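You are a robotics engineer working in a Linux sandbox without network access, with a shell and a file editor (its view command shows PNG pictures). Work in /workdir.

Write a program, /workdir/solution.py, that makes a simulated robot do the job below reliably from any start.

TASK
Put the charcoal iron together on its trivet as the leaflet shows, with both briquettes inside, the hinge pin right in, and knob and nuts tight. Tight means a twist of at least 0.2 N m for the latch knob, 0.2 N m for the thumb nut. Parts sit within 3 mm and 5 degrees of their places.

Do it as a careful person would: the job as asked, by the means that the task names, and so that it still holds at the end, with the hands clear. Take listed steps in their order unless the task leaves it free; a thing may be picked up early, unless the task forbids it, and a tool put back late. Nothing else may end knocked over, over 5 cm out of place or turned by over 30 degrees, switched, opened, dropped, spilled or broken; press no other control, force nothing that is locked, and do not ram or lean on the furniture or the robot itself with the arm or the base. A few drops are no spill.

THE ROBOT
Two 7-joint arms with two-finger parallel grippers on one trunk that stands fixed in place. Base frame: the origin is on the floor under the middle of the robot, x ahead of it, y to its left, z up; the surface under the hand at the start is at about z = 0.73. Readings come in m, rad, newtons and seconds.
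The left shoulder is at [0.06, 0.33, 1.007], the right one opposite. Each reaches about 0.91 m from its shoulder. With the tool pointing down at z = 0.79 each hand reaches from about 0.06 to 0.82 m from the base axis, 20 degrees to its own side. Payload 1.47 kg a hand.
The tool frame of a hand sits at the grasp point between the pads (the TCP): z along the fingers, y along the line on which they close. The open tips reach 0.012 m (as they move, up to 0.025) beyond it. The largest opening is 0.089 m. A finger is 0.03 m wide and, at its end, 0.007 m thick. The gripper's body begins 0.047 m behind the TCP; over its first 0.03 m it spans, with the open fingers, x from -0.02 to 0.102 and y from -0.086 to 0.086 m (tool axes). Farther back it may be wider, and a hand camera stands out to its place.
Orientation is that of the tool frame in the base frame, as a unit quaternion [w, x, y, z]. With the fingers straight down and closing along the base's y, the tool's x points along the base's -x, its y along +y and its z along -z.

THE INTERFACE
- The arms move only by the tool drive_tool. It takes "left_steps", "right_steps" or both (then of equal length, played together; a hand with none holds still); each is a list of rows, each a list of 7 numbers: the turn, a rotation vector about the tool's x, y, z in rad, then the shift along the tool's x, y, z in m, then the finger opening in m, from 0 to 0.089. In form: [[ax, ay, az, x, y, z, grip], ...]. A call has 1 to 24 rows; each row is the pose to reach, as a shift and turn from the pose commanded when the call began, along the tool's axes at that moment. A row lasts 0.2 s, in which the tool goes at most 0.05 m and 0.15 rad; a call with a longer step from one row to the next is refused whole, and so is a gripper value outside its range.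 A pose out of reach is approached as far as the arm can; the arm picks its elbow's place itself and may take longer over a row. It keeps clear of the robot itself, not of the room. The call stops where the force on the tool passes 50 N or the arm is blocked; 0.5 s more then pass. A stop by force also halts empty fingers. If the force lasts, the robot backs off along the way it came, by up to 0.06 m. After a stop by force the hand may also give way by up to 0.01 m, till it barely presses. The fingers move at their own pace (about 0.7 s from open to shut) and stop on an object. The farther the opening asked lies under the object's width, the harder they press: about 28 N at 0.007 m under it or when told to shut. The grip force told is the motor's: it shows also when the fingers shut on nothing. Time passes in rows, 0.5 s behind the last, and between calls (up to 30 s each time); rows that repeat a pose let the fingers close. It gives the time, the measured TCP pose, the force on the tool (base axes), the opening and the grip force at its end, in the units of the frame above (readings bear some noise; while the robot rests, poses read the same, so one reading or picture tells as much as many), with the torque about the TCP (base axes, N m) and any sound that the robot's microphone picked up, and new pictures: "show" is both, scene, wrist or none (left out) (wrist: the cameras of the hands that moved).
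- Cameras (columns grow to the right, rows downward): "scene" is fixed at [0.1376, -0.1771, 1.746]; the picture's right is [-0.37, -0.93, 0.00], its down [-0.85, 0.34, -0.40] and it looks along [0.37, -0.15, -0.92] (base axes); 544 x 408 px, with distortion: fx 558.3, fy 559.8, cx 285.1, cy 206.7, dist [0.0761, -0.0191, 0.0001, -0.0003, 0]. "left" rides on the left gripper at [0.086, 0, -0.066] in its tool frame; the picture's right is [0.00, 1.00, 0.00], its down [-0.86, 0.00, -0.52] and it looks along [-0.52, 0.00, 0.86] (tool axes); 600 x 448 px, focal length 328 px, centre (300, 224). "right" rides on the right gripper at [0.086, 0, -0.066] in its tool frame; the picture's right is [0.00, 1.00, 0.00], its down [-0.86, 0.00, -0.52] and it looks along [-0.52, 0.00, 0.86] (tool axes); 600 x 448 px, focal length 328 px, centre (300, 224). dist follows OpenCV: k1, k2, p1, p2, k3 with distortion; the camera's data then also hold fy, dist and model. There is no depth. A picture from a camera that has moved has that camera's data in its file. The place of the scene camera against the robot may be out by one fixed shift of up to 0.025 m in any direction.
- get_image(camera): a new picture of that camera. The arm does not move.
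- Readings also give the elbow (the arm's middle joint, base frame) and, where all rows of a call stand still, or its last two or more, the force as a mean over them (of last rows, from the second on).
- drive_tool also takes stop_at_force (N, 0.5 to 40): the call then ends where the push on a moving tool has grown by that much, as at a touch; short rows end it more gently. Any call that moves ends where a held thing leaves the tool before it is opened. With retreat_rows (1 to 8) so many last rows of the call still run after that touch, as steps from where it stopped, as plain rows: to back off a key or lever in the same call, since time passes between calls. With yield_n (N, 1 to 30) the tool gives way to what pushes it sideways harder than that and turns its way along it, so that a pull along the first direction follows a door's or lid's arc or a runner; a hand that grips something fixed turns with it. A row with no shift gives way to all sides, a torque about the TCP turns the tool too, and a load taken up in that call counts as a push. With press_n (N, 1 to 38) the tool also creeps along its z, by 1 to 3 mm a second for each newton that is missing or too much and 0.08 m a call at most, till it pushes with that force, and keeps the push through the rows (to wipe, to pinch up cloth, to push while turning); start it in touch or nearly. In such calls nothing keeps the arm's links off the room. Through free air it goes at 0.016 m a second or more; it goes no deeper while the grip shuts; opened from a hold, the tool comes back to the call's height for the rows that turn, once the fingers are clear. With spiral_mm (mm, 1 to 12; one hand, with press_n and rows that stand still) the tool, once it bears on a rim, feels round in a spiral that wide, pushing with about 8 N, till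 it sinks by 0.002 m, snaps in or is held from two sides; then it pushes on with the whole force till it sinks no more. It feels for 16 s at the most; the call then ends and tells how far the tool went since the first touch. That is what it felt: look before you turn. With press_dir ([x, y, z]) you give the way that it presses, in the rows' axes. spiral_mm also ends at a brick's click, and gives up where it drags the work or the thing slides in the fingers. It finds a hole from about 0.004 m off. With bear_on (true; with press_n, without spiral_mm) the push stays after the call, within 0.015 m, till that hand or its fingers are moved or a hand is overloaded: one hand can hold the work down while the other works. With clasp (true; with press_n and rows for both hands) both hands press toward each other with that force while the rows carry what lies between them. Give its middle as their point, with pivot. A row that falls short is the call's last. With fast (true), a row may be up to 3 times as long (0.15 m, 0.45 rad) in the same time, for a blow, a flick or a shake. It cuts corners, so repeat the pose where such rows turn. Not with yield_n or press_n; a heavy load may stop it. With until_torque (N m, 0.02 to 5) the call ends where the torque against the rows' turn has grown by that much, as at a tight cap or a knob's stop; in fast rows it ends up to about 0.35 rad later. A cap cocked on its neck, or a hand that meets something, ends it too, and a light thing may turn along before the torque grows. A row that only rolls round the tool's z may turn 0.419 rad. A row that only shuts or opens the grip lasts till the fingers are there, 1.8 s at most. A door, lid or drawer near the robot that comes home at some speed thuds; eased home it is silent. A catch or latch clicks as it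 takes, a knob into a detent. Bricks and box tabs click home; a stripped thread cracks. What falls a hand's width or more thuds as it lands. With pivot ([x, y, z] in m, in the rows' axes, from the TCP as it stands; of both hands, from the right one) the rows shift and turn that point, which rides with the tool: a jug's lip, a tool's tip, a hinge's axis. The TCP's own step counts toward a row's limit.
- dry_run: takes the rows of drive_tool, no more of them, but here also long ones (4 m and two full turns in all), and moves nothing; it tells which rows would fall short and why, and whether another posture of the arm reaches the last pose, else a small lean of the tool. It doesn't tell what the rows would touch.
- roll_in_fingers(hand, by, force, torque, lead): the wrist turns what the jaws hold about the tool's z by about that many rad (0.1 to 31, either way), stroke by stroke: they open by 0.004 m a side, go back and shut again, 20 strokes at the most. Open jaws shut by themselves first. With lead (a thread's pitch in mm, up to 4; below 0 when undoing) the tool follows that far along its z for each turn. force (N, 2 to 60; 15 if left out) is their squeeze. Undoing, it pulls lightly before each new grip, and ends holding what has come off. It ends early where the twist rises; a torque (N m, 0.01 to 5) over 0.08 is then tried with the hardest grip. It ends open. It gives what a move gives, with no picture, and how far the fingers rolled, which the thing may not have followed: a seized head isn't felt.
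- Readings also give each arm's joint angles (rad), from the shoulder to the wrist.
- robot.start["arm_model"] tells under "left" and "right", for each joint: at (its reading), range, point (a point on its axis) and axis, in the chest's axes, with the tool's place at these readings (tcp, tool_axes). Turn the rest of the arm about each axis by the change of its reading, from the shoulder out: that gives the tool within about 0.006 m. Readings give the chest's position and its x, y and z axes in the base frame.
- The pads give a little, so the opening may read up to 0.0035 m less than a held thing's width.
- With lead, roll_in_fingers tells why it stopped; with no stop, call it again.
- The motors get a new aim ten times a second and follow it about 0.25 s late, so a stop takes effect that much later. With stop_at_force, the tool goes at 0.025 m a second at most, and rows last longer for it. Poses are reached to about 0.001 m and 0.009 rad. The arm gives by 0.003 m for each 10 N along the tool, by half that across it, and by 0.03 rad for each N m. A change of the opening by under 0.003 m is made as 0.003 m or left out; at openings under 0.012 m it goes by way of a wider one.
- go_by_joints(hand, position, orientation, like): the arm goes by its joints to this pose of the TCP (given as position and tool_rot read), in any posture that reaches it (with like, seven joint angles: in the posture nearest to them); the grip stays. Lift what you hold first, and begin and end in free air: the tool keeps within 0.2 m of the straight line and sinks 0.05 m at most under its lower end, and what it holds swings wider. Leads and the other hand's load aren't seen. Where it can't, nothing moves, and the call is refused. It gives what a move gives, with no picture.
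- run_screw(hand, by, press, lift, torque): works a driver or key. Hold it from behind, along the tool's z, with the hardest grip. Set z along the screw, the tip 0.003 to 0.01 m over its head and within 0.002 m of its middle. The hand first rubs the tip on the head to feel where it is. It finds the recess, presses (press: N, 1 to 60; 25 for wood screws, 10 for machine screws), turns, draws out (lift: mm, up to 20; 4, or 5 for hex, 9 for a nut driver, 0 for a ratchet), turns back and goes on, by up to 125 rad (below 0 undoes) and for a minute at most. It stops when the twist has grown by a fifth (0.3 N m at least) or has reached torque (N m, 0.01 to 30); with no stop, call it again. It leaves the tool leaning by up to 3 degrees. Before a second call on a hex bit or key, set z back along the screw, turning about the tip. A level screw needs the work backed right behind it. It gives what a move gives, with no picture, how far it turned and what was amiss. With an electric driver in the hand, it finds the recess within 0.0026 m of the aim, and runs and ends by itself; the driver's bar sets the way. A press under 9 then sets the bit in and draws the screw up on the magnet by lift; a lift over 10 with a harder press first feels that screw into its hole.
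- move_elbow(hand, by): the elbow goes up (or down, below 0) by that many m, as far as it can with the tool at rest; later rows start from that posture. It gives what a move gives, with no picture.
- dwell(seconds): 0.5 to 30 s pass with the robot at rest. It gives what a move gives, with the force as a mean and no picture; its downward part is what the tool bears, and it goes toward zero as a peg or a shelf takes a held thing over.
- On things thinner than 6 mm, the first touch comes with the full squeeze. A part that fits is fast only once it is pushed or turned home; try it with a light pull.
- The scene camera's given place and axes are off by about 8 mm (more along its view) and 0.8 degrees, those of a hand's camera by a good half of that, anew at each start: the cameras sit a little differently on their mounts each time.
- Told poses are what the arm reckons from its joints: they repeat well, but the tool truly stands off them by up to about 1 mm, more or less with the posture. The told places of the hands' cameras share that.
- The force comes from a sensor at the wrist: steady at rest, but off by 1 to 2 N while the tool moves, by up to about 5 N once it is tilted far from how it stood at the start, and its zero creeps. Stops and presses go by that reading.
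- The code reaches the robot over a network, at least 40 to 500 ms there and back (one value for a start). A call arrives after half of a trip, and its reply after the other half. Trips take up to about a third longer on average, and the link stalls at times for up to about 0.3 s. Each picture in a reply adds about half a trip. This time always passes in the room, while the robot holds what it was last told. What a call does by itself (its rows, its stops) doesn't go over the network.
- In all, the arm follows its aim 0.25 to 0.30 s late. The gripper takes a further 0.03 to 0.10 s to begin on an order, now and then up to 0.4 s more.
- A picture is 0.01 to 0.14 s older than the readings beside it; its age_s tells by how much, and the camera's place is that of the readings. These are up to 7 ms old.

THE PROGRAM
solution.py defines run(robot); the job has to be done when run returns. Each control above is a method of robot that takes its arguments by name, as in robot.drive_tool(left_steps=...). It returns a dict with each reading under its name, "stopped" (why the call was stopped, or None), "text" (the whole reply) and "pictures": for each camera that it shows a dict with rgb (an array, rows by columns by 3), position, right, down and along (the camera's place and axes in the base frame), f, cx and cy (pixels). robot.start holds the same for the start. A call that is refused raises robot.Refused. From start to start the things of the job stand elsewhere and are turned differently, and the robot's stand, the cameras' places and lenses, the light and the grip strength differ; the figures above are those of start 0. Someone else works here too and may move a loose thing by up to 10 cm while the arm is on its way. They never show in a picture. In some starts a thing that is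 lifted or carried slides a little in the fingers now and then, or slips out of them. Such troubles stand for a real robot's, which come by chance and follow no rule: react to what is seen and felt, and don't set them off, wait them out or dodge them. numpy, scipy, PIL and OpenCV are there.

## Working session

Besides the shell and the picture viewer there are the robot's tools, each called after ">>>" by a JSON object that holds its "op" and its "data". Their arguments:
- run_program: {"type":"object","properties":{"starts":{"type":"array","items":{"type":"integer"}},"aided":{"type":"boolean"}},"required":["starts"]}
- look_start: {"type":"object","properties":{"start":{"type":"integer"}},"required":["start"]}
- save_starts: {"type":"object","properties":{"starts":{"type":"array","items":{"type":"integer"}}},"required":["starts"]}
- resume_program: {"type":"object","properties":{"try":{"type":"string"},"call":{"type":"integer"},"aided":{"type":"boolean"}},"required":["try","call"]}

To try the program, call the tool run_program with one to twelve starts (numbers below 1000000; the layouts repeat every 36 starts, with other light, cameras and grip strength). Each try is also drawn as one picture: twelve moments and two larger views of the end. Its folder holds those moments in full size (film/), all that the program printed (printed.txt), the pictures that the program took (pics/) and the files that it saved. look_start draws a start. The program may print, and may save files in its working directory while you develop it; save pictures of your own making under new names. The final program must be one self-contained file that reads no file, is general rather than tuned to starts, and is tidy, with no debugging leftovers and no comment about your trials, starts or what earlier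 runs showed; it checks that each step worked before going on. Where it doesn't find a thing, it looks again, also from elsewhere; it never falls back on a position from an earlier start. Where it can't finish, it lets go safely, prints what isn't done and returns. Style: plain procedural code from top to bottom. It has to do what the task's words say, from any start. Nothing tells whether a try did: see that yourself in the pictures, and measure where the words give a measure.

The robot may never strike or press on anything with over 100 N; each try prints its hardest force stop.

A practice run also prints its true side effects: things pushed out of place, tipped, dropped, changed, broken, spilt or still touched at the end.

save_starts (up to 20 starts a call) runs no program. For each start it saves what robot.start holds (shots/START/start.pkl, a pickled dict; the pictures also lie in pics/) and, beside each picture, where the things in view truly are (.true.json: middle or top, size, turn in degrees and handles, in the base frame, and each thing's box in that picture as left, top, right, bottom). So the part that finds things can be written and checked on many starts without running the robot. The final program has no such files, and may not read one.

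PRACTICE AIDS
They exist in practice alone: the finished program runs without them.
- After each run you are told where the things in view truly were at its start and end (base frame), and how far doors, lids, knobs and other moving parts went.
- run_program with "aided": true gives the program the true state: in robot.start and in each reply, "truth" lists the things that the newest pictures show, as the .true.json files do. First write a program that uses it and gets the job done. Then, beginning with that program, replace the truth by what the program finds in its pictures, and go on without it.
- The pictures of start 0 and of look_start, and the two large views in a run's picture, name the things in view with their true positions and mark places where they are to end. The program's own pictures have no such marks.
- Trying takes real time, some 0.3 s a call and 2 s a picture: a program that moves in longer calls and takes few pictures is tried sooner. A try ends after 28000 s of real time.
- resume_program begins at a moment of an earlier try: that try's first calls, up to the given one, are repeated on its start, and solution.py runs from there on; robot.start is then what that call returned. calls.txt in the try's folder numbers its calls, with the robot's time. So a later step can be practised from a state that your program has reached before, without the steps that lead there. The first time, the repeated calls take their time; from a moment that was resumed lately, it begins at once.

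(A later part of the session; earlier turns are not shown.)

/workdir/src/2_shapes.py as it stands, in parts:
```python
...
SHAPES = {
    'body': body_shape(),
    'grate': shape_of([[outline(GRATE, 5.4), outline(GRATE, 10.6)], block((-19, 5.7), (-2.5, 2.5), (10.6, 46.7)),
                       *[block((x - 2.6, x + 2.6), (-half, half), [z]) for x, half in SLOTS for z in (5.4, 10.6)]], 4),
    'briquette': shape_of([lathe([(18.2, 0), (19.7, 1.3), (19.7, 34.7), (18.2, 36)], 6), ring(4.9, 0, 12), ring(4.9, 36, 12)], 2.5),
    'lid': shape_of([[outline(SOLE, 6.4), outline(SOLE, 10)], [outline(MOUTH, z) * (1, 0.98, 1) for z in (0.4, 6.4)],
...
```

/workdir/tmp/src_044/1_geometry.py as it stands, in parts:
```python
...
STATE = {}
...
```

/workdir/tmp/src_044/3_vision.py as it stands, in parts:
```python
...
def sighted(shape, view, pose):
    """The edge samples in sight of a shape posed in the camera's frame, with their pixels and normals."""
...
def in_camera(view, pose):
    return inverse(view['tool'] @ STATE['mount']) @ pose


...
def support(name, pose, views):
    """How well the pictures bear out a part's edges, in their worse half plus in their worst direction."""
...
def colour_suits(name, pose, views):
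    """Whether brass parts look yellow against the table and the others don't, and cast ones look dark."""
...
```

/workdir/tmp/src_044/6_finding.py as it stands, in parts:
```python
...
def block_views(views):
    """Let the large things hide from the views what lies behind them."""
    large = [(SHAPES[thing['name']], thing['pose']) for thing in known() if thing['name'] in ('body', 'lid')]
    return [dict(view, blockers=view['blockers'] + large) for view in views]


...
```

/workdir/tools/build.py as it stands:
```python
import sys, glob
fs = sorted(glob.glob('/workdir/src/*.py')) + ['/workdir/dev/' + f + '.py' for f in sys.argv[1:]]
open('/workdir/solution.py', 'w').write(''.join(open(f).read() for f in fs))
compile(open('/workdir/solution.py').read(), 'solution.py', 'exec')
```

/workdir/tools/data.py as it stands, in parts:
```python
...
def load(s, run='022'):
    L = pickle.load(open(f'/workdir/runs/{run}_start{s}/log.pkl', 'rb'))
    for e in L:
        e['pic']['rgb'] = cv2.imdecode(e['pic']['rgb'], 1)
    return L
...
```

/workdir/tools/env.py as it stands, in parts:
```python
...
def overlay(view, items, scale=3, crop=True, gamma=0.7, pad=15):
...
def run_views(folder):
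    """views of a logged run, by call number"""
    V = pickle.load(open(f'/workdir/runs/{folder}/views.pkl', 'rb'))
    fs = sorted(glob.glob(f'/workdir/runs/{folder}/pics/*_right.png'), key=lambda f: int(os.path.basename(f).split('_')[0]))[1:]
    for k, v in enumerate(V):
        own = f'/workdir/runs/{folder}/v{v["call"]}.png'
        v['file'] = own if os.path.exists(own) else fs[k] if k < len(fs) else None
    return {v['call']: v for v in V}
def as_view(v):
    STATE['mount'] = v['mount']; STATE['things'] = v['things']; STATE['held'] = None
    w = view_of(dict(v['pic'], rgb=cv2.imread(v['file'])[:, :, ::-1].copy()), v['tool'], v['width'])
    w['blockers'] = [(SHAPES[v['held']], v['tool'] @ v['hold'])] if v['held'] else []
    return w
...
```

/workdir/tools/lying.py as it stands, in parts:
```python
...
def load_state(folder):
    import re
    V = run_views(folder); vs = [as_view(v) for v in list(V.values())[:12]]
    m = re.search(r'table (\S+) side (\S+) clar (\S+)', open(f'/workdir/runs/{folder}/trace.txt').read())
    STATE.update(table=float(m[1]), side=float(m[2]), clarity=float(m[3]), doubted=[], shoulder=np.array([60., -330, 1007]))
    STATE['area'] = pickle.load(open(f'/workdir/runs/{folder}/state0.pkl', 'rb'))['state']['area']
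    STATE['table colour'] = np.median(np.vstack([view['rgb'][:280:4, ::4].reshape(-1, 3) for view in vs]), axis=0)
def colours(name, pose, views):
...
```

```bash
cd /workdir && cat src/5_motion.py dev/log.py; ls runs/067_start740 | head; cat runs/067_start740/printed.txt
```

```text
# ------------------------------------------------------------------ moving the arm

UPPER_ARM, FOREARM, WRIST, WRIST_OFFSET = 297.6, 351.2, (0, 0, -247), 76.0
LEAST_REACH, MOST_REACH = 160.0, 645.0


class Setback(Exception):
    """A step went wrong in a way that a fresh try may mend."""


class Impasse(Exception):
    """A step went wrong for good."""


def call(name, **arguments):
    try:
        STATE['reply'] = getattr(STATE['robot'], name)(**arguments)
    except STATE['robot'].Refused as refusal:
        raise Setback(str(refusal))
    return STATE['reply']


def tool_pose(hand='right'):
    w, x, y, z = STATE['reply'][hand + '_tool_rot']
    return pose_of(1000 * np.array(STATE['reply'][hand + '_position']), Rotation.from_quat([x, y, z, w]).as_rotvec(degrees=True))


def force():
    return np.array(STATE['reply']['right_contact_force'], float)


def twist():
    return STATE['reply']['right_ft_torque'][2]


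def opening():
    return 1000 * STATE['reply']['right_grip_width']


def pointing_down(position, yaw, lean=0.0):
    """A tool pose with the camera on the side opposite to yaw; lean swings the fingers toward yaw."""
    return moved(*position) @ turned(z=yaw) @ turned(y=180 - lean)


def yaw_of(tool):
    return heading(tool[:3, 1]) - 90


def between(start, goal, share):
    pose = pose_of(turn=share * turn_of(goal @ inverse(start))) @ start
    pose[:3, 3] = start[:3, 3] + share * (goal[:3, 3] - start[:3, 3])
    return pose


def row_of(change, width):
    return [float(value) for value in (*np.radians(turn_of(change)), *change[:3, 3] / 1000, np.clip(width, 0, 89) / 1000)]


def track(aim, anchored):
    """Keep the estimate of the commanded pose, from which all rows count, in step with the readings."""
    error, way = inverse(aim) @ tool_pose(), (aim - STATE['aim'])[:3, 3]
    adrift = length(error[:3, 3]) > 1.5 or length(turn_of(error)) > 0.9
    if "on the row's line" in STATE['reply']['text']:
        STATE['aim'] = between(STATE['aim'], aim, np.clip((tool_pose() - STATE['aim'])[:3, 3] @ way / (way @ way + 1e-6), 0, 1))
    else:
        STATE['aim'] = between(aim, tool_pose(), 1.0 if STATE['reply']['stopped'] else 0.0 if anchored else 1.0 if adrift else 0.25)


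def drive(poses, widths=None, anchored=False, **options):
    """Go through the poses, one row each; tells whether a stop that was asked for ended the move.

    anchored says that the fingers hold something fixed, which draws the tool off its commanded pose.
    """
    rows = list(zip(poses, widths or [STATE['width']] * len(poses)))
    for first in range(0, len(rows), 20):
        part = rows[first:first + 20]
        reply = call('drive_tool', right_steps=[row_of(inverse(STATE['aim']) @ pose, width) for pose, width in part], **options)
        STATE['width'] = part[-1][1]
        track(part[-1][0], anchored)
        if STATE['held'] and opening() < 0.5 * GRIPS[STATE['held']['name']]['width']:
            STATE['held'].update(lost=True, pose=tool_pose() @ STATE['hold'])
            STATE['held'] = None
            raise Setback('it slipped out of the fingers')
        if reply['stopped']:
            if 'stop_at_force' in options or 'until_torque' in options:
                return True
            raise Setback(reply['stopped'])
    return False


def line(start, goal, step):
    count = int(max(length(goal[:3, 3] - start[:3, 3]) / step, length(turn_of(goal @ inverse(start))) / 8.2)) + 1
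    return [between(start, goal, k / count) for k in range(1, count + 1)]


def move(goal, step=30.0, rest=1, **options):
    return drive(line(STATE['aim'], goal, step) + [goal] * rest, **options)


def shift(by, **options):
    return move(moved(*by) @ STATE['aim'], **options)


def feel(goal, limit, step=5.0):
    """Go toward the pose till something pushes back twice at one spot; returns how far short of it the tool is."""
    short = np.inf
    while move(goal, step=step, stop_at_force=limit):
        before, short = short, length(goal[:3, 3] - tool_pose()[:3, 3])
        if before - short < 0.8:
            return short
    short = length(goal[:3, 3] - tool_pose()[:3, 3])
    return short if short > 4 else 0.0


def set_grip(width):
    drive([STATE['aim']] * 3, [width] * 3)
    return opening()


def rolls(pose, angle, step=21.0):
    count = int(np.ceil(abs(angle) / step))
    return [pose @ turned(z=angle * k / count) for k in range(1, count + 1)]


def reach_of(tool):
    """The way from the shoulder to the arm's last bend, which lies behind the hand and off its axis."""
    toward = unit(apply(inverse(tool), STATE['shoulder']) * (1, 1, 0))
    return apply(tool, WRIST + WRIST_OFFSET * toward) - STATE['shoulder']


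def wrist_roll(tool):
    """Degrees by which the last joint stands off the middle of its range."""
    return wrap(yaw_of(tool) - heading(apply(tool, WRIST) - STATE['shoulder']) - 180)


def take_view():
    """A picture of the hand camera with the arm at rest."""
    drive([STATE['aim']], show='wrist')
    view = view_of(STATE['reply']['pictures']['right'], tool_pose(), opening())
    view['blockers'] = [(SHAPES[STATE['held']['name']], tool_pose() @ STATE['hold'])] if STATE['held'] else []
    return view


def begin(robot):
    shoulder = 1000 * (np.array(robot.start['chest position']) + robot.start['arm_model']['right']['point'][0])
    STATE.update(robot=robot, reply=robot.start, shoulder=shoulder, mount=GIVEN_MOUNT, width=89.0, held=None, things=[], doubted=[], bumps=[],
                 table=730.0, side=-600.0, area=outline_of(block(*zip(*WORKSPACE), [0])[0]), clarity=0.8)
    STATE['aim'] = tool_pose()


# ---- dev hook
import pickle, sys, time, traceback, copy, os
np.set_printoptions(suppress=True, linewidth=200, precision=1)
_TR, _MV, _V, _N = open('trace.txt', 'w'), open('moves.txt', 'w'), [], [0]
_NAMES = {'charcoal iron body': 'body', 'iron lid': 'lid', 'fire grate': 'grate', 'charcoal briquette': 'briquette', 'wooden handle': 'handle', 'hinge pin': 'pin', 'latch knob': 'knob', 'thumb nut': 'nut', 'handle pillar': 'pillar'}
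_MID = dict(body=(87.5, 0, 44.5), lid=(87.5, 0, 53), grate=(0, 0, 24), briquette=(0, 0, 18), handle=(0, 0, 13), pin=(14.5, 0, 0), knob=(0, 0, 15.5), nut=(0, 0, 7), pillar=(0, 0, 28))
_T = {}
def log(*a):
    print('%4d %5.0f' % (_N[0], STATE['reply']['time']), *a, file=_TR, flush=True)
def _ps(P):
    return '%s y%.1f t%.1f' % (P[:3, 3], heading(P[:3, 0]), tilt_of(P))
def _ts(P):
    return '%s y%.1f t%.1f' % (P[:3, 3], yaw_of(P) % 360, 180 - tilt_of(P))
def _err(name, pose):
    c = apply(pose, _MID.get(name, (0, 0, 0)))
    ts = [t for t in _T.get('now') or [] if _NAMES.get(t['name']) == name]
    if not ts: return ''
    t = min(ts, key=lambda t: length(1000 * np.array(t['centre']) - c))
    return 'err %s dy%.1f truetilt %s' % (c - 1000 * np.array(t['centre']), wrap(heading(pose[:3, 0]) - t['yaw'] - dict(pin=90, knob=30).get(name, 0), KINDS[name][1]), t['tilt'])
_call = call
def call(name, **a):
    _N[0] += 1
    r = _call(name, **a)
    if r.get('truth'): _T['now'] = r['truth']
    f, st = sys._getframe(1), []
    while f and f.f_code.co_name != 'run':
        if f.f_code.co_name not in ('w', 'drive', 'carry_out'): st.append(f.f_code.co_name)
        f = f.f_back
    extra = [l for l in r['text'].split('\n') if not l.startswith(('time', 'left', 'right', 'chest', 'pictures', 'truth'))]
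    print(_N[0], '%.1f' % r['time'], '/'.join(st[::-1]), len(a.get('right_steps', ())), _ts(tool_pose()), 'F', force(), 'T', r['right_ft_torque'], 'w%.1f' % opening(), r['right_gripper_force'], 'el%.0f/%.0f' % (elbow_swing(), 1000 * r['right_elbow'][1] - max(STATE['side'], -999)), 'j' + ','.join('%.0f' % v for v in np.degrees(r['right_joint angles'])), '|'.join(extra)[:200], file=_MV, flush=True)
    if name == 'go_by_joints': log('RESTORED', np.degrees(r['right_joint angles']))
    if 'leant' in r['text']: log('LEANT', '|'.join(extra)[:100])
    if name == 'move_elbow': log('ELBOW now %.0f' % elbow_swing())
    if r['stopped'] and 'stop_at_force' not in a and 'until_torque' not in a: log('STOPPED', r['stopped'], '/'.join(st[::-1]))
    if 'right' in (r.get('pictures') or {}):
        p = r['pictures']['right']
        _V.append(dict(call=_N[0], stack=st[::-1], tool=tool_pose(), width=opening(), hold=STATE.get('hold'), held=STATE['held'] and STATE['held']['name'], mount=STATE['mount'], truth=r.get('truth'),
                       pic={k: v for k, v in p.items() if k != 'rgb'}, things=copy.deepcopy(STATE['things'])))
    return r
_track = track
def track(aim, anchored):
    e = inverse(aim) @ tool_pose()
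    if not STATE['reply']['stopped'] and (length(e[:3, 3]) > 4 or length(turn_of(e)) > 2.5): log('ASTRAY', e[:3, 3], turn_of(e), np.degrees(STATE['reply']['right_joint angles']))
    _track(aim, anchored)
def _wrap(name, before=None, after=None):
    if name not in globals(): return
    f = globals()[name]
    def w(*a, **k):
        b = before and before(*a, **k)
        if b: log(name, b)
        try: r = f(*a, **k)
        except Setback as e:
            if not getattr(e, 'told', 0): log(name, 'SETBACK', e); e.told = 1
            raise
        s = after and after(r, *a, **k)
        if s: log(name, '->', s)
        return r
    globals()[name] = w
def _snap(step):
    pickle.dump(_V, open('views.pkl', 'wb'))
    k = next(i for i, s in enumerate(STEPS) if s is step)
    pickle.dump(dict(state={a: b for a, b in STATE.items() if a not in ('robot', 'reply', 'first views')}, call=_N[0], step=k), open('state%d.pkl' % k, 'wb'))
    return '==== %d %s' % (k, step['name'])
def _lean(h): return '%s lean %.1f side %.1f' % (h[:3, 3], -np.degrees(np.arctan2(h[0, 2], -h[2, 2])), np.degrees(h[1, 2]))
_wrap('carry_out', _snap)
_wrap('take_stock', None, lambda r, v: 'table %.1f side %.0f clar %.2f mount %s %s\n' % (STATE['table'], STATE['side'], STATE['clarity'], (inverse(GIVEN_MOUNT) @ STATE['mount'])[:3, 3], turn_of(inverse(GIVEN_MOUNT) @ STATE['mount'])) + '\n'.join('      %s %s %.2f' % (t['name'], _ps(t['pose']), t.get('score', 0)) for t in STATE['things']))
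_wrap('plan_grip', None, lambda r, t, *tr, **k: (tr and '%s tool %s w%d hold %s' % (t['name'], _ts(r['tool']), r['wide'], _lean(r['hold']))) if r else 'NONE')
_wrap('in_the_way', None, lambda r, t: 'of %s: %s' % (t['name'], [o['name'] for o in r]))
_wrap('plan_shove', None, lambda r, t, tr: '%s tool %s by %s' % (t['name'], _ts(r['tool']), r['shove']) if r else 'NONE')
_wrap('sight', None, lambda r, t, v: '%s s%.2f %s' % (_ps(t['pose']), support(t['name'], t['pose'], block_views(v[-1:])), _err(t['name'], t['pose'])))
_wrap('reconsider', None, lambda r, t, v: t.get('upset') and '%s s%.2f %s' % (_ps(t['pose']), support(t['name'], t['pose'], block_views(v)), _err(t['name'], t['pose'])))
_wrap('pick_up', None, lambda r, t, p: 'w%.1f hold %s' % (opening(), _lean(STATE['hold'])))
_wrap('measure_hold', None, lambda r, v: '%s s%.2f %s' % (_lean(STATE['hold']), support(STATE['held']['name'], STATE['hold'], [dict(u, tool=np.eye(4), blockers=()) for u in v]), _err(STATE['held']['name'], tool_pose() @ STATE['hold'])))
_wrap('sight_iron', None, lambda r, n, v: '%s %s s%.2f %s' % (n, _ps(thing_named(n)['pose']), r, _err(n, thing_named(n)['pose'])))
def _w0(*a, **k): _T['w0'] = _N[0], a[0][:3, 3]
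_wrap('work_in', _w0, lambda r, *a, **k: 'short %.1f calls %d moved %s' % (r, _N[0] - _T['w0'][0], tool_pose()[:3, 3] - _T['w0'][1]))
_wrap('lower', None, lambda r, *a, **k: '%.1f' % r)
_wrap('feel', None, lambda r, *a, **k: r and '%.1f F %s' % (r, force()))
_wrap('let_go', lambda *a, **k: 'F %s T %s' % (force(), twist()))
def _s0(): _T['was'] = [t for t in STATE['things'] if t.get('lost')]; return 'for ' + ' '.join(n for n in GRIPS if lacking(n))
_wrap('search', _s0, lambda r: ' '.join('%s %s s%.2f %s' % (t['name'], _ps(t['pose']), t['score'], _err(t['name'], t['pose'])) for t in _T['was'] if not t['lost']) + ' lacking: ' + ' '.join(n for n in GRIPS if lacking(n)))
_wrap('set_down', lambda *a: 'start')
_wrap('confirm', None, lambda r, s, p: '%.1f' % r)
_wrap('turn_home', None, lambda r, s, t0, ts: ts and 'yaw %.0f rest %.2f: %s' % (yaw_of(tool_pose()) % 360, t0, ' '.join('%.2f' % t for t in ts)))
_wrap('screw_on', None, lambda r, s: 'strokes done')
_wrap('withdraw', None, lambda r: STATE['robot'].start.get('truth') and take_view() and 'FINAL ' + ' '.join(_err(t['name'], t['pose']).replace('err', t['name']) for t in STATE['things'] if t.get('placed')))
import fcntl
cv2.setNumThreads(1)
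def _locked(name):
    f = globals()[name]
    def w(*a, **k):
        if _T.get('lock'): return f(*a, **k)
        _T['lock'] = True
        with open('/tmp/heavy%d.lock' % (os.getpid() % 3), 'w') as h:
            fcntl.flock(h, fcntl.LOCK_EX)
            try: return f(*a, **k)
            finally: _T['lock'] = False
    globals()[name] = w
for _n in ('find_body', 'take_stock', 'find_anywhere'): _locked(_n)
_run = run
def run(robot):
    try:
        if 'RESUME' in globals():
            d = pickle.load(open(RESUME, 'rb'))
            STATE.update(d['state'], robot=robot, reply=robot.start); _N[0] = d['call']
            STATE['aim'] = tool_pose()
            globals()['begin'] = globals()['survey'] = lambda *a: None
            _all = list(STEPS)
            _co = globals()['carry_out']
            globals()['carry_out'] = lambda s: True if [i for i, t in enumerate(STEPS) if t is s][0] < d['step'] or [i for i, t in enumerate(STEPS) if t is s][0] >= globals().get('UPTO', 99) else _co(s)
        _run(robot)
    except Exception:
        log(traceback.format_exc()); print(traceback.format_exc()[-600:])
    pickle.dump(_V, open('views.pkl', 'wb'))
    log('END cpu %.0f' % time.process_time())
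calls.txt
film
film.png
pics
printed.txt
solution.py
pillar: it isn't where it was
pillar: it isn't where it was
pillar: it isn't where it was
pillar: it isn't where it was
pillar: it isn't to be seen
pillar: it isn't to be seen
pillar: it isn't to be seen
pillar: it isn't to be seen
pillar: it isn't to be seen
pillar: it isn't where it was
pillar: it isn't where it was
pillar: it isn't where it was
not done: pillar, handle, nut, nut
```

```bash
cd /workdir && python3 tools/build.py log && ls dev && cat > /tmp/upto.txt <<'E'
E
tail -3 solution.py
```

```text
a1.py
a10.py
a2.py
a3.py
a4.py
a5.py
a6.py
a7.py
a8.py
a9.py
ah.py
awk.py
base.py
c1.py
dbg.py
drop.py
e1.py
e2.py
e3.py
e4.py
e5.py
kin.py
knob.py
log.py
motion.py
odd.py
shapes0.py
undo.py
w1.py
w2.py
w3.py
x1.py
        log(traceback.format_exc()); print(traceback.format_exc()[-600:])
    pickle.dump(_V, open('views.pkl', 'wb'))
    log('END cpu %.0f' % time.process_time())
```

>>> {"op": "run_program", "data": {"starts": [740], "aided": true}}

```text
start 740: the program ran to its end; ended at 2650 s after 1155 calls; force stops 0; side effects: none; picture: runs/068_start740/film.png
truly, at the start (base frame, m): fire grate middle [0.676, 0.001, 0.754], turned -179.0 degrees; charcoal briquette middle [0.445, -0.011, 0.748], turned 140.0 degrees; charcoal briquette middle [0.512, -0.127, 0.748], turned 32.0 degrees; iron lid middle [0.763, -0.214, 0.783], turned 84.0 degrees; hinge pin middle [0.637, -0.52, 0.746], turned -90.0 degrees; handle pillar middle [0.511, -0.431, 0.738], turned 94.0 degrees; handle pillar middle [0.491, -0.223, 0.758], turned 1.0 degrees; wooden handle middle [0.465, -0.398, 0.743], turned -108.0 degrees; latch knob middle [0.518, -0.566, 0.745], turned 23.0 degrees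; thumb nut middle [0.803, -0.38, 0.737], turned -140.0 degrees; thumb nut middle [0.599, -0.467, 0.745], turned 121.0 degrees; charcoal iron body middle [0.61, -0.243, 0.791], turned -90.0 degrees
truly, at the end (base frame, m): fire grate middle [0.61, -0.236, 0.783], turned -90.0 degrees; charcoal briquette middle [0.61, -0.269, 0.788], turned 90.0 degrees; charcoal briquette middle [0.61, -0.187, 0.788], turned 30.0 degrees; iron lid middle [0.611, -0.243, 0.866], turned -90.0 degrees; hinge pin middle [0.602, -0.144, 0.822], turned -90.0 degrees; handle pillar middle [0.511, -0.431, 0.738], turned 94.0 degrees; handle pillar middle [0.611, -0.18, 0.852], turned -24.0 degrees; wooden handle middle [0.465, -0.398, 0.743], turned -108.0 degrees; thumb nut middle [0.803, -0.38, 0.737], turned -140.0 degrees; thumb nut middle [0.599, -0.467, 0.745], turned 121.0 degrees; crank middle [0.472, 0.18, 0.741], turned 0.0 degrees; wing nut middle [0.585, 0.145, 0.749], turned -90.0 degrees; pressure screw middle [0.655, 0.115, 0.767], turned -90.0 degrees; wing nut middle [0.585, 0.23, 0.749], turned -90.0 degrees; thick washer middle [0.665, 0.185, 0.749], turned -90.0 degrees; spacer tube middle [0.73, 0.1, 0.764], turned -90.0 degrees
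pillar: it isn't where it was
pillar: it isn't where it was
pillar: it isn't where it was
pillar: it isn't where it was
pillar: it isn't where it was
pillar: it isn't to be seen
pillar: it isn't to be seen
pillar: it isn't to be seen
pillar: it isn't to be seen
pillar: it isn't to be seen
pillar: it isn't to be seen
pillar: it isn't to be seen
not done: pillar, handle, nut, nut
```

```bash
cd /workdir && cp tmp/final_066.py solution.py && head -22 runs/068_start740/trace.txt | cut -c1-220; grep -n -A60 '==== 7' runs/068_start740/trace.txt | cut -c1-230
```

```text
  42    83 take_stock -> table 729.1 side -604 clar 0.98 mount [-0.7 -3.7  2.8] [-0.7  0.1  0.1]
      body [ 610.3 -154.5  746.1] y-89.9 t0.0 0.98
      trivet [ 610.3 -154.5  746.1] y-89.9 t0.0 0.00
      handle [ 465.2 -398.2  728.4] y71.8 t0.0 1.02
      grate [676.7   1.6 729. ] y-178.7 t0.0 0.88
      board [ 615.9 -465.   728.9] y0.1 t0.0 0.84
      lid [ 754.5 -300.5  728.9] y84.1 t0.0 0.58
      pin [ 623.7 -520.3  744.7] y-0.1 t0.0 0.73
      pillar [ 491.4 -223.1  728.8] y-0.7 t0.0 0.98
      nut [ 600.1 -467.4  737.1] y2.0 t0.0 0.88
      nut [ 804.4 -379.2  728.6] y7.7 t0.0 0.87
      briquette [ 512.3 -126.3  728.7] y31.9 t0.0 0.82
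      briquette [445.1 -10.3 728.9] y20.7 t0.0 0.80
      knob [ 518.2 -566.2  728.7] y53.7 t0.0 0.79
  42    83 search for pillar
  72   149 search ->  lacking: 
  72   149 carry_out ==== 0 grate
  72   149 plan_grip -> grate tool [681.2   1.7 779.5] y181.2 t8.0 w24 hold [-11.5   0.   49.3] lean -8.0 side 0.0
  75   173 sight -> [676.7   1.9 729.4] y-178.9 t0.0 s1.13 err [ 0.7  0.9 -0.6] dy0.1 truetilt 0
  78   176 sight -> [676.7   1.8 729.5] y-178.9 t0.0 s1.24 err [ 0.7  0.8 -0.5] dy0.1 truetilt 0
  80   181 sight -> [676.7   1.7 729.4] y-178.9 t0.0 s0.99 err [ 0.7  0.7 -0.6] dy0.1 truetilt 0
  84   188 pick_up -> w5.9 hold [-11.1   0.   49.4] lean -8.0 side 0.0
125: 411   784 carry_out ==== 7 pillar
126- 411   784 plan_grip -> pillar tool [ 492.2 -432.   761.8] y4.1 t29.7 w34 hold [-28.8   0.   45. ] lean -60.0 side -0.0
127- 416   796 sight -> [ 482.7 -433.5  738.8] y-175.7 t90.5 s0.45 err [-0.3 -0.5  0.6] dy0.3 truetilt 90
128- 419   800 sight -> [ 482.9 -433.3  738.6] y-175.5 t90.3 s0.31 err [-0.2 -0.1  0.5] dy0.5 truetilt 90
129- 421   806 sight SETBACK it isn't where it was
130- 421   806 search for pillar
131- 426   814 ELBOW now 51
132- 439   833 search -> pillar [ 634.2 -108.8  745.6] y170.3 t88.4 s0.98 err [  -4.4   75.9 -105.6] dy0.3 truetilt 0 lacking: 
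133- 439   833 plan_grip -> pillar tool [580.5 -99.6 760.7] y170.3 t53.4 w34 hold [20.4  0.  52.7] lean 35.0 side 0.0
134- 444   852 sight SETBACK it isn't where it was
135- 444   852 search for pillar
136- 487   938 search -> pillar [ 558.5 -359.6  830.6] y-179.5 t85.3 s0.45 err [19.6 71.1 94.9] dy0.5 truetilt 90 lacking: 
137- 487   938 plan_grip -> pillar tool [ 502.6 -352.6  842.7] y185.2 t56.2 w34 hold [32.5  0.  47.5] lean 45.0 side -0.0
138- 491   974 sight SETBACK it isn't where it was
139- 491   974 search for pillar
140- 494   980 ELBOW now 25
141- 535  1063 search -> pillar [ 483.1 -432.5  738.4] y-176.2 t91.4 s0.62 err [ 0.1  0.3 -0.3] dy-0.2 truetilt 90 lacking: 
142- 535  1063 plan_grip -> pillar tool [ 493.7 -431.8  760.1] y3.8 t28.6 w34 hold [-28.8   0.   42. ] lean -60.0 side -0.0
143- 541  1104 sight -> [ 482.7 -433.2  739. ] y-175.7 t90.6 s0.50 err [-0.4 -0.1  0.7] dy0.3 truetilt 90
144- 545  1108 sight -> [ 483.2 -432.9  738.6] y-175.8 t90.3 s0.34 err [0.1 0.2 0.5] dy0.2 truetilt 90
145- 545  1108 reconsider -> [ 483.2 -432.9  738.6] y-175.8 t90.3 s0.43 err [0.1 0.2 0.5] dy0.2 truetilt 90
146- 547  1114 sight SETBACK it isn't where it was
147- 547  1114 search for pillar
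148- 548  1116 ELBOW now 71
149- 554  1124 ELBOW now 37
150- 559  1132 ELBOW now 66
151- 597  1210 search -> pillar [581.  -84.4 744.3] y-4.2 t85.7 s0.53 err [  -2.2   93.6 -105.6] dy-0.2 truetilt 0 lacking: 
152- 597  1210 plan_grip -> pillar tool [584.  -80.  761.5] y174.7 t60.6 w34 hold [15.4  0.  52.7] lean 35.0 side 0.0
153- 600  1245 sight SETBACK it isn't where it was
154- 600  1245 search for pillar
155- 618  1296 ELBOW now 25
156- 651  1374 ELBOW now 33
157- 653  1376 ELBOW now 36
158- 668  1397 ELBOW now 51
159- 671  1400 ELBOW now 17
160- 685  1421 search ->  lacking: pillar
161- 685  1421 search for pillar
162- 705  1502 ELBOW now 43
163- 735  1576 ELBOW now 34
164- 738  1580 ELBOW now 68
165- 752  1599 ELBOW now 54
166- 755  1602 ELBOW now 17
167- 769  1623 search ->  lacking: pillar
168- 769  1623 search for pillar
169- 789  1706 ELBOW now 46
170- 819  1780 ELBOW now 34
171- 822  1784 ELBOW now 71
172- 837  1803 ELBOW now 57
173- 840  1807 ELBOW now 28
174- 855  1828 search ->  lacking: pillar
175- 855  1828 search for pillar
176- 873  1904 ELBOW now 27
177- 905  1980 ELBOW now 20
178- 921  2003 ELBOW now 67
179- 923  2005 ELBOW now 52
180- 926  2008 ELBOW now 7
181- 939  2030 search ->  lacking: pillar
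182- 939  2030 search for pillar
183-1013  2225 search ->  lacking: pillar
184-1013  2225 search for pillar
185-1034  2315 ELBOW now 5
```

```bash
cd /workdir && cat > tmp/p740.py <<'E'
exec(open('/workdir/tools/lying.py').read())
folder='068_start740'
load_state(folder); V=run_views(folder); ims=[]
for c in (416,419,421,541,545,547):
    v=V[c]; w=as_view(v)
    t=[t for t in v['things'] if t['name']=='pillar' and not t.get('placed')][0]
    ws=block_views([w])
    print(c,'score',round(t['score'],2),'support',round(support('pillar',t['pose'],ws),2),'n',len(sighted(SHAPES['pillar'],ws[0],in_camera(ws[0],t['pose']))[0]),'colours',np.round(colours('pillar',t['pose'],ws),2), colour_suits('pillar',t['pose'],ws))
    im=overlay(ws[0],[(SHAPES['pillar'],in_camera(w,t['pose']))],scale=1,crop=False,gamma=1)
    ims.append(im)
cv2.imwrite('tmp/o.png',np.vstack([np.hstack(ims[:3]),np.hstack(ims[3:])])[:,:,::-1])
print(STATE['table colour'])
E
python3 tmp/p740.py
```

```text
416 score 0.65 support 0.23 n 131 colours [-1.31  0.06] True
419 score 0.65 support 0.21 n 129 colours [-0.89  0.46] True
421 score 0.65 support 0.11 n 120 colours [-0.7   0.57] False
541 score 0.62 support 0.37 n 129 colours [-1.31  0.01] True
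545 score 0.62 support 0.28 n 128 colours [-0.83  0.42] True
547 score 0.62 support 0.23 n 120 colours [-0.75  0.6 ] False
[143. 114.  86.]
```

View /workdir/tmp/o.png

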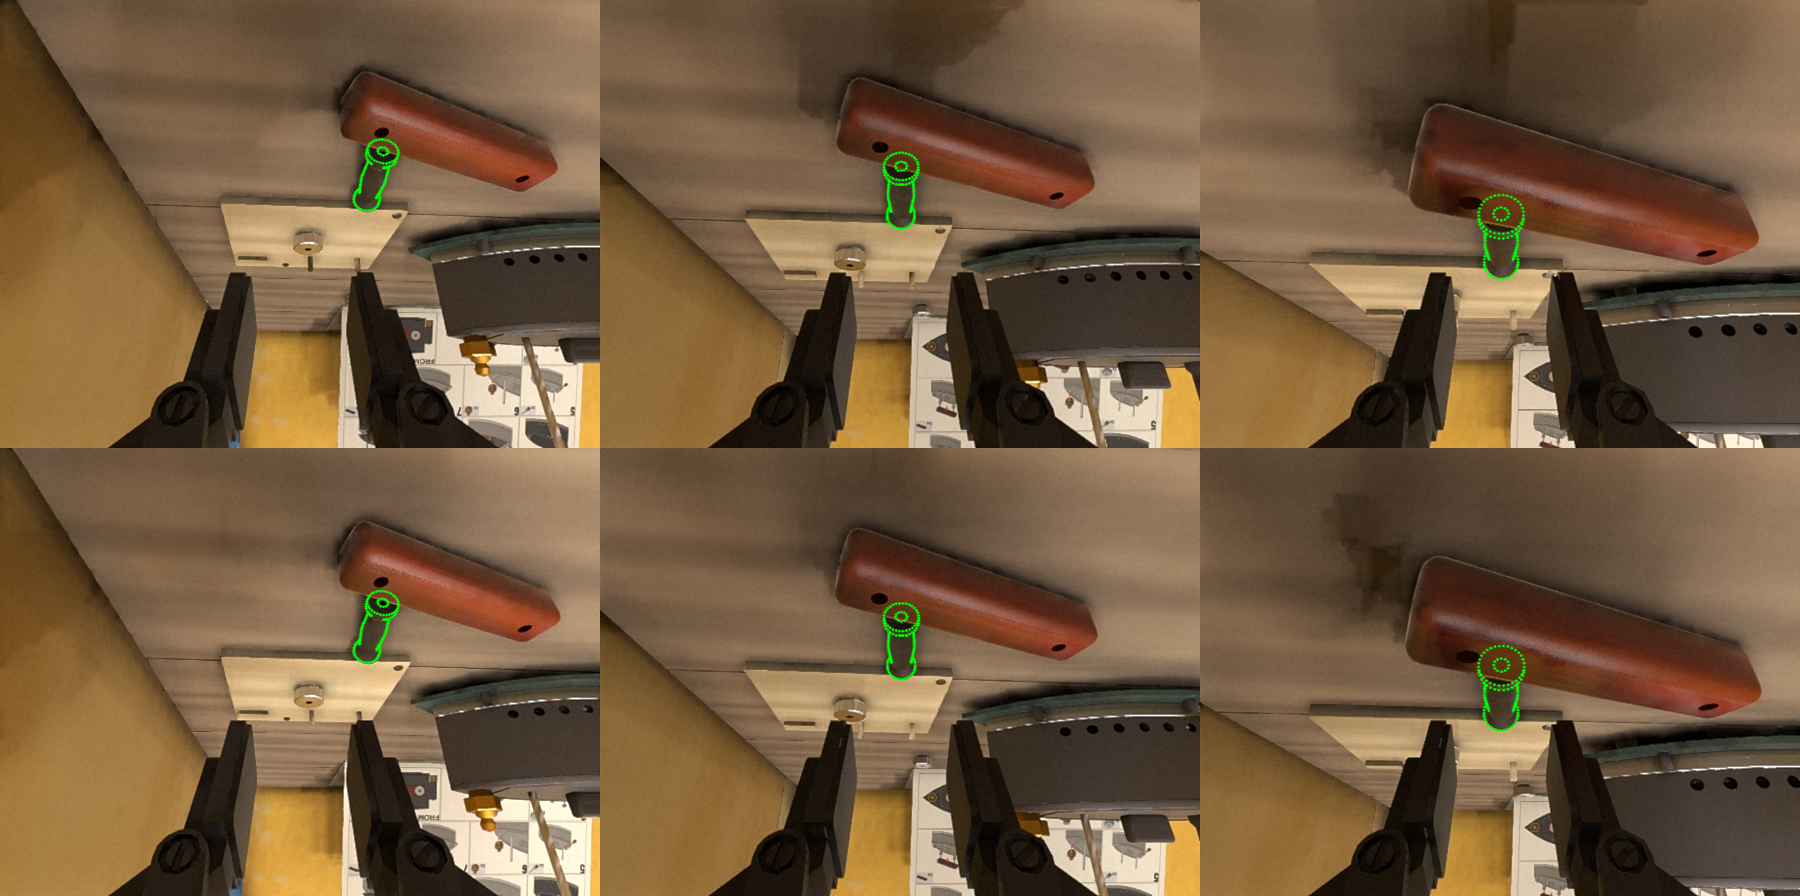

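```bash
cd /workdir && ls shots | sort -n | tr '\n' ' '; cat tools/data.py | head -40; cat tools/truths.py; python3 - <<'E'
import json,glob,os
for d in sorted(os.listdir('/workdir/shots'),key=int):
    f=glob.glob(f'/workdir/shots/{d}/**/*scene*.true.json',recursive=True)
    if not f: continue
    t=json.load(open(f[0])); t=t if isinstance(t,list) else t.get('things',t.get('truth'))
    print(d,[(u['name'],u.get('tilt')) for u in t if u.get('tilt')],end='; ')
E
```

```text
0 1 2 3 4 5 6 7 8 9 10 11 import pickle, cv2, numpy as np
def load(s, run='022'):
    L = pickle.load(open(f'/workdir/runs/{run}_start{s}/log.pkl', 'rb'))
    for e in L:
        e['pic']['rgb'] = cv2.imdecode(e['pic']['rgb'], 1)
    return L
def truths(L):
    T = {}
    for e in L:
        for t in e['truth'] or []:
            l = T.setdefault(t['name'], [])
            if all(np.linalg.norm(np.array(t['centre']) - u['centre']) > 0.005 for u in l): l.append(t)
    return T
def sheet(ims, cols, scale=1.0, gamma=1.0, out='/workdir/tmp/m.png'):
    ims = [cv2.resize(i, None, fx=scale, fy=scale, interpolation=cv2.INTER_AREA if scale < 1 else cv2.INTER_CUBIC) for i in ims]
    h, w = max(i.shape[0] for i in ims), max(i.shape[1] for i in ims)
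    S = np.zeros((h * -(-len(ims) // cols), w * cols, 3), np.uint8)
    for k, i in enumerate(ims): S[k // cols * h:k // cols * h + i.shape[0], k % cols * w:k % cols * w + i.shape[1]] = i
    cv2.imwrite(out, (255 * (S[:, :, ::-1] / 255.) ** gamma).astype(np.uint8))
import json,sys,glob
for s in sys.argv[1:]:
    seen={}
    for c in ['scene','right','left']:
        d=json.load(open(f'shots/{s}/pics/000_{c}.true.json'))
        for t in d['things']:
            seen[(t['name'],tuple(t['centre']))]=t
    print('start',s, json.load(open(f'shots/{s}/pics/000_scene.json'))['position'])
    for k in sorted(seen):
        t=seen[k]
        print('   ',t['name'],t['centre'],t['yaw'],t['tilt'],t['foot_top_z'])
0 [('hinge pin', 90), ('crank', 90)]; 1 [('hinge pin', 90), ('crank', 90)]; 2 [('hinge pin', 90), ('crank', 90)]; 3 [('hinge pin', 90), ('crank', 90)]; 4 [('hinge pin', 90), ('latch knob', 9), ('crank', 90)]; 5 [('hinge pin', 90), ('crank', 90)]; 6 [('hinge pin', 90), ('thumb nut', 49), ('crank', 90)]; 7 [('hinge pin', 90), ('crank', 90)]; 8 [('hinge pin', 90), ('thumb nut', 14), ('crank', 90)]; 9 [('hinge pin', 90), ('crank', 90)]; 10 [('hinge pin', 90)]; 11 [('hinge pin', 90), ('crank', 90)]; 
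```

```bash
cd /workdir && ls -d runs/*/ | wc -l; ls runs/*/views.pkl | sed 's/runs\///; s/\/views.pkl//' | tr '\n' ' '; df -h /workdir | tail -1
```

```text
171
024_start0 025_start0 025_start1 025_start10 025_start11 025_start2 025_start3 025_start4 025_start5 025_start6 025_start7 025_start8 025_start9 026_start1 026_start9 027_start1 027_start9 029_start1 029_start4 029_start6 029_start8 031_start1 031_start11 031_start3 031_start5 031_start6 031_start7 032_start1 032_start11 032_start3 032_start4 032_start6 032_start8 033_start10 033_start2 033_start5 033_start9 035_start38 035_start4 035_start41 035_start42 036_start42 036_start45 036_start46 037_start37 037_start39 037_start42 037_start43 037_start44 038_start36 038_start37 038_start4 038_start42 038_start43 038_start46 039_start37 039_start40 039_start42 039_start43 040_start12 040_start13 040_start14 040_start15 040_start16 040_start17 041_start36 041_start37 041_start52 041_start53 042_start18 042_start19 042_start20 042_start21 042_start22 042_start23 043_start54 043_start55 043_start57 043_start59 045_start25 051_start728 068_start740 /dev/vda        252G  4.3G   77G   6% /
```

```bash
cd /workdir && head -18 runs/042_start20/trace.txt | cut -c1-160; grep -n -A22 '==== 7' runs/042_start20/trace.txt | cut -c1-200; cat tools/ed.py; cp -r src tmp/src_066
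```

```text
  42    80 take_stock -> table 728.4 side -604 clar 1.00 mount [ 0.9 -1.3 21.3] [ 0.3 -0.3  0.1]
      body [ 609.8 -155.4  745.4] y-90.1 t0.0 1.03
      trivet [ 609.8 -155.4  745.4] y-90.1 t0.0 0.00
      grate [676.7   0.1 728.8] y-179.1 t0.0 0.94
      handle [ 464.1 -398.2  727.9] y71.7 t0.0 0.86
      board [ 614.5 -464.9  728. ] y0.1 t0.0 0.77
      pin [ 622.2 -520.2  743.8] y-0.1 t0.0 0.78
      lid [ 753.6 -301.3  728.7] y84.0 t0.0 0.58
      pillar [ 491.1 -223.5  728.8] y2.9 t0.0 1.00
      nut [ 803.1 -379.8  728.3] y-3.1 t0.0 0.86
      nut [ 598.9 -467.5  736.2] y2.2 t0.0 0.81
      briquette [ 511.8 -127.4  728.6] y32.0 t0.0 0.77
      knob [ 517.1 -565.8  728.1] y55.0 t0.0 0.76
      briquette [445.1 -11.3 728.8] y21.0 t0.0 0.71
  42    80 search for pillar
  72   142 search ->  lacking: 
  72   142 carry_out ==== 0 grate
  72   142 plan_grip -> grate tool [681.2   0.3 779. ] y181.0 t8.0 w24 hold [-11.5   0.   49.3] lean -8.0 side 0.0
131: 439   807 carry_out ==== 7 pillar
132- 439   807 plan_grip -> pillar tool [ 529.8 -429.3  762.6] y183.5 t29.9 w34 hold [-28.8   0.   45. ] lean -60.0 side -0.0
133- 443   815 sight -> [ 481.2 -432.6  738. ] y-176.2 t90.5 s0.71 
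134- 446   819 sight -> [ 481.5 -432.8  738.4] y-176.1 t90.6 s0.58 
135- 448   824 sight -> [ 481.7 -432.9  738.5] y-176.0 t90.8 s0.54 
136- 452   832 pick_up -> w16.8 hold [-28.5   0.   45.2] lean -60.0 side -0.0
137- 453   833 measure_hold -> [-27.5   0.1  45.4] lean -59.6 side -0.2 s0.81 
138- 453   833 set_down start
139- 460   850 feel -> 7.6 F [-0.1 -0.1 -1. ]
140- 461   852 let_go F [-0.4 -0.4 -1.1] T 0.04
141- 463   854 plan_grip -> pillar tool [550.6 -29.2 789.4] y210.0 t0.0 w34 hold [ 0. -0. 61.] lean 0.0 side -0.0
142- 467   861 sight -> [550.  -29.8 728.4] y-0.4 t0.0 s1.09 
143- 469   863 sight -> [550.  -29.8 728.4] y-0.9 t0.0 s1.17 
144- 469   863 reconsider -> [550.  -29.8 728.4] y-0.9 t0.0 s1.14 
145- 471   869 sight -> [550.  -29.6 728.8] y-0.4 t0.0 s1.13 
146- 475   876 pick_up -> w18.1 hold [ 0.1  0.  61.3] lean 0.0 side 0.0
147- 476   877 measure_hold -> [ 0.2 -0.1 61.2] lean -0.5 side 0.1 s0.94 
148- 481   886 measure_hold -> [ 0.2 -0.1 60.9] lean -0.8 side 0.1 s1.00 
149- 481   886 sight_iron -> lid [ 609.2 -155.3  811.9] y-90.1 t0.0 s0.67 
150- 484   890 sight_iron -> lid [ 609.3 -155.5  811.8] y-90.2 t0.0 s0.67 
151- 484   890 measure_hold -> [ 0.1 -0.1 61. ] lean -0.8 side 0.1 s1.01 
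152- 487   897 work_in -> short 0.0 calls 3 moved [-0.2 -0.2 -8. ]
153- 490   908 work_in -> short 0.0 calls 3 moved [  1.1  -0.  -89.2]
def sub(f,a,b,n=1):
    s=open(f).read(); assert s.count(a)>=1,(f,a); assert n!=1 or s.count(a)==1,(f,a); open(f,'w').write(s.replace(a,b))
def cut(f,a,b,new):
    s=open(f).read(); i=s.index(a); j=s.index(b,i) if b else len(s); open(f,'w').write(s[:i]+new+s[j:])
```

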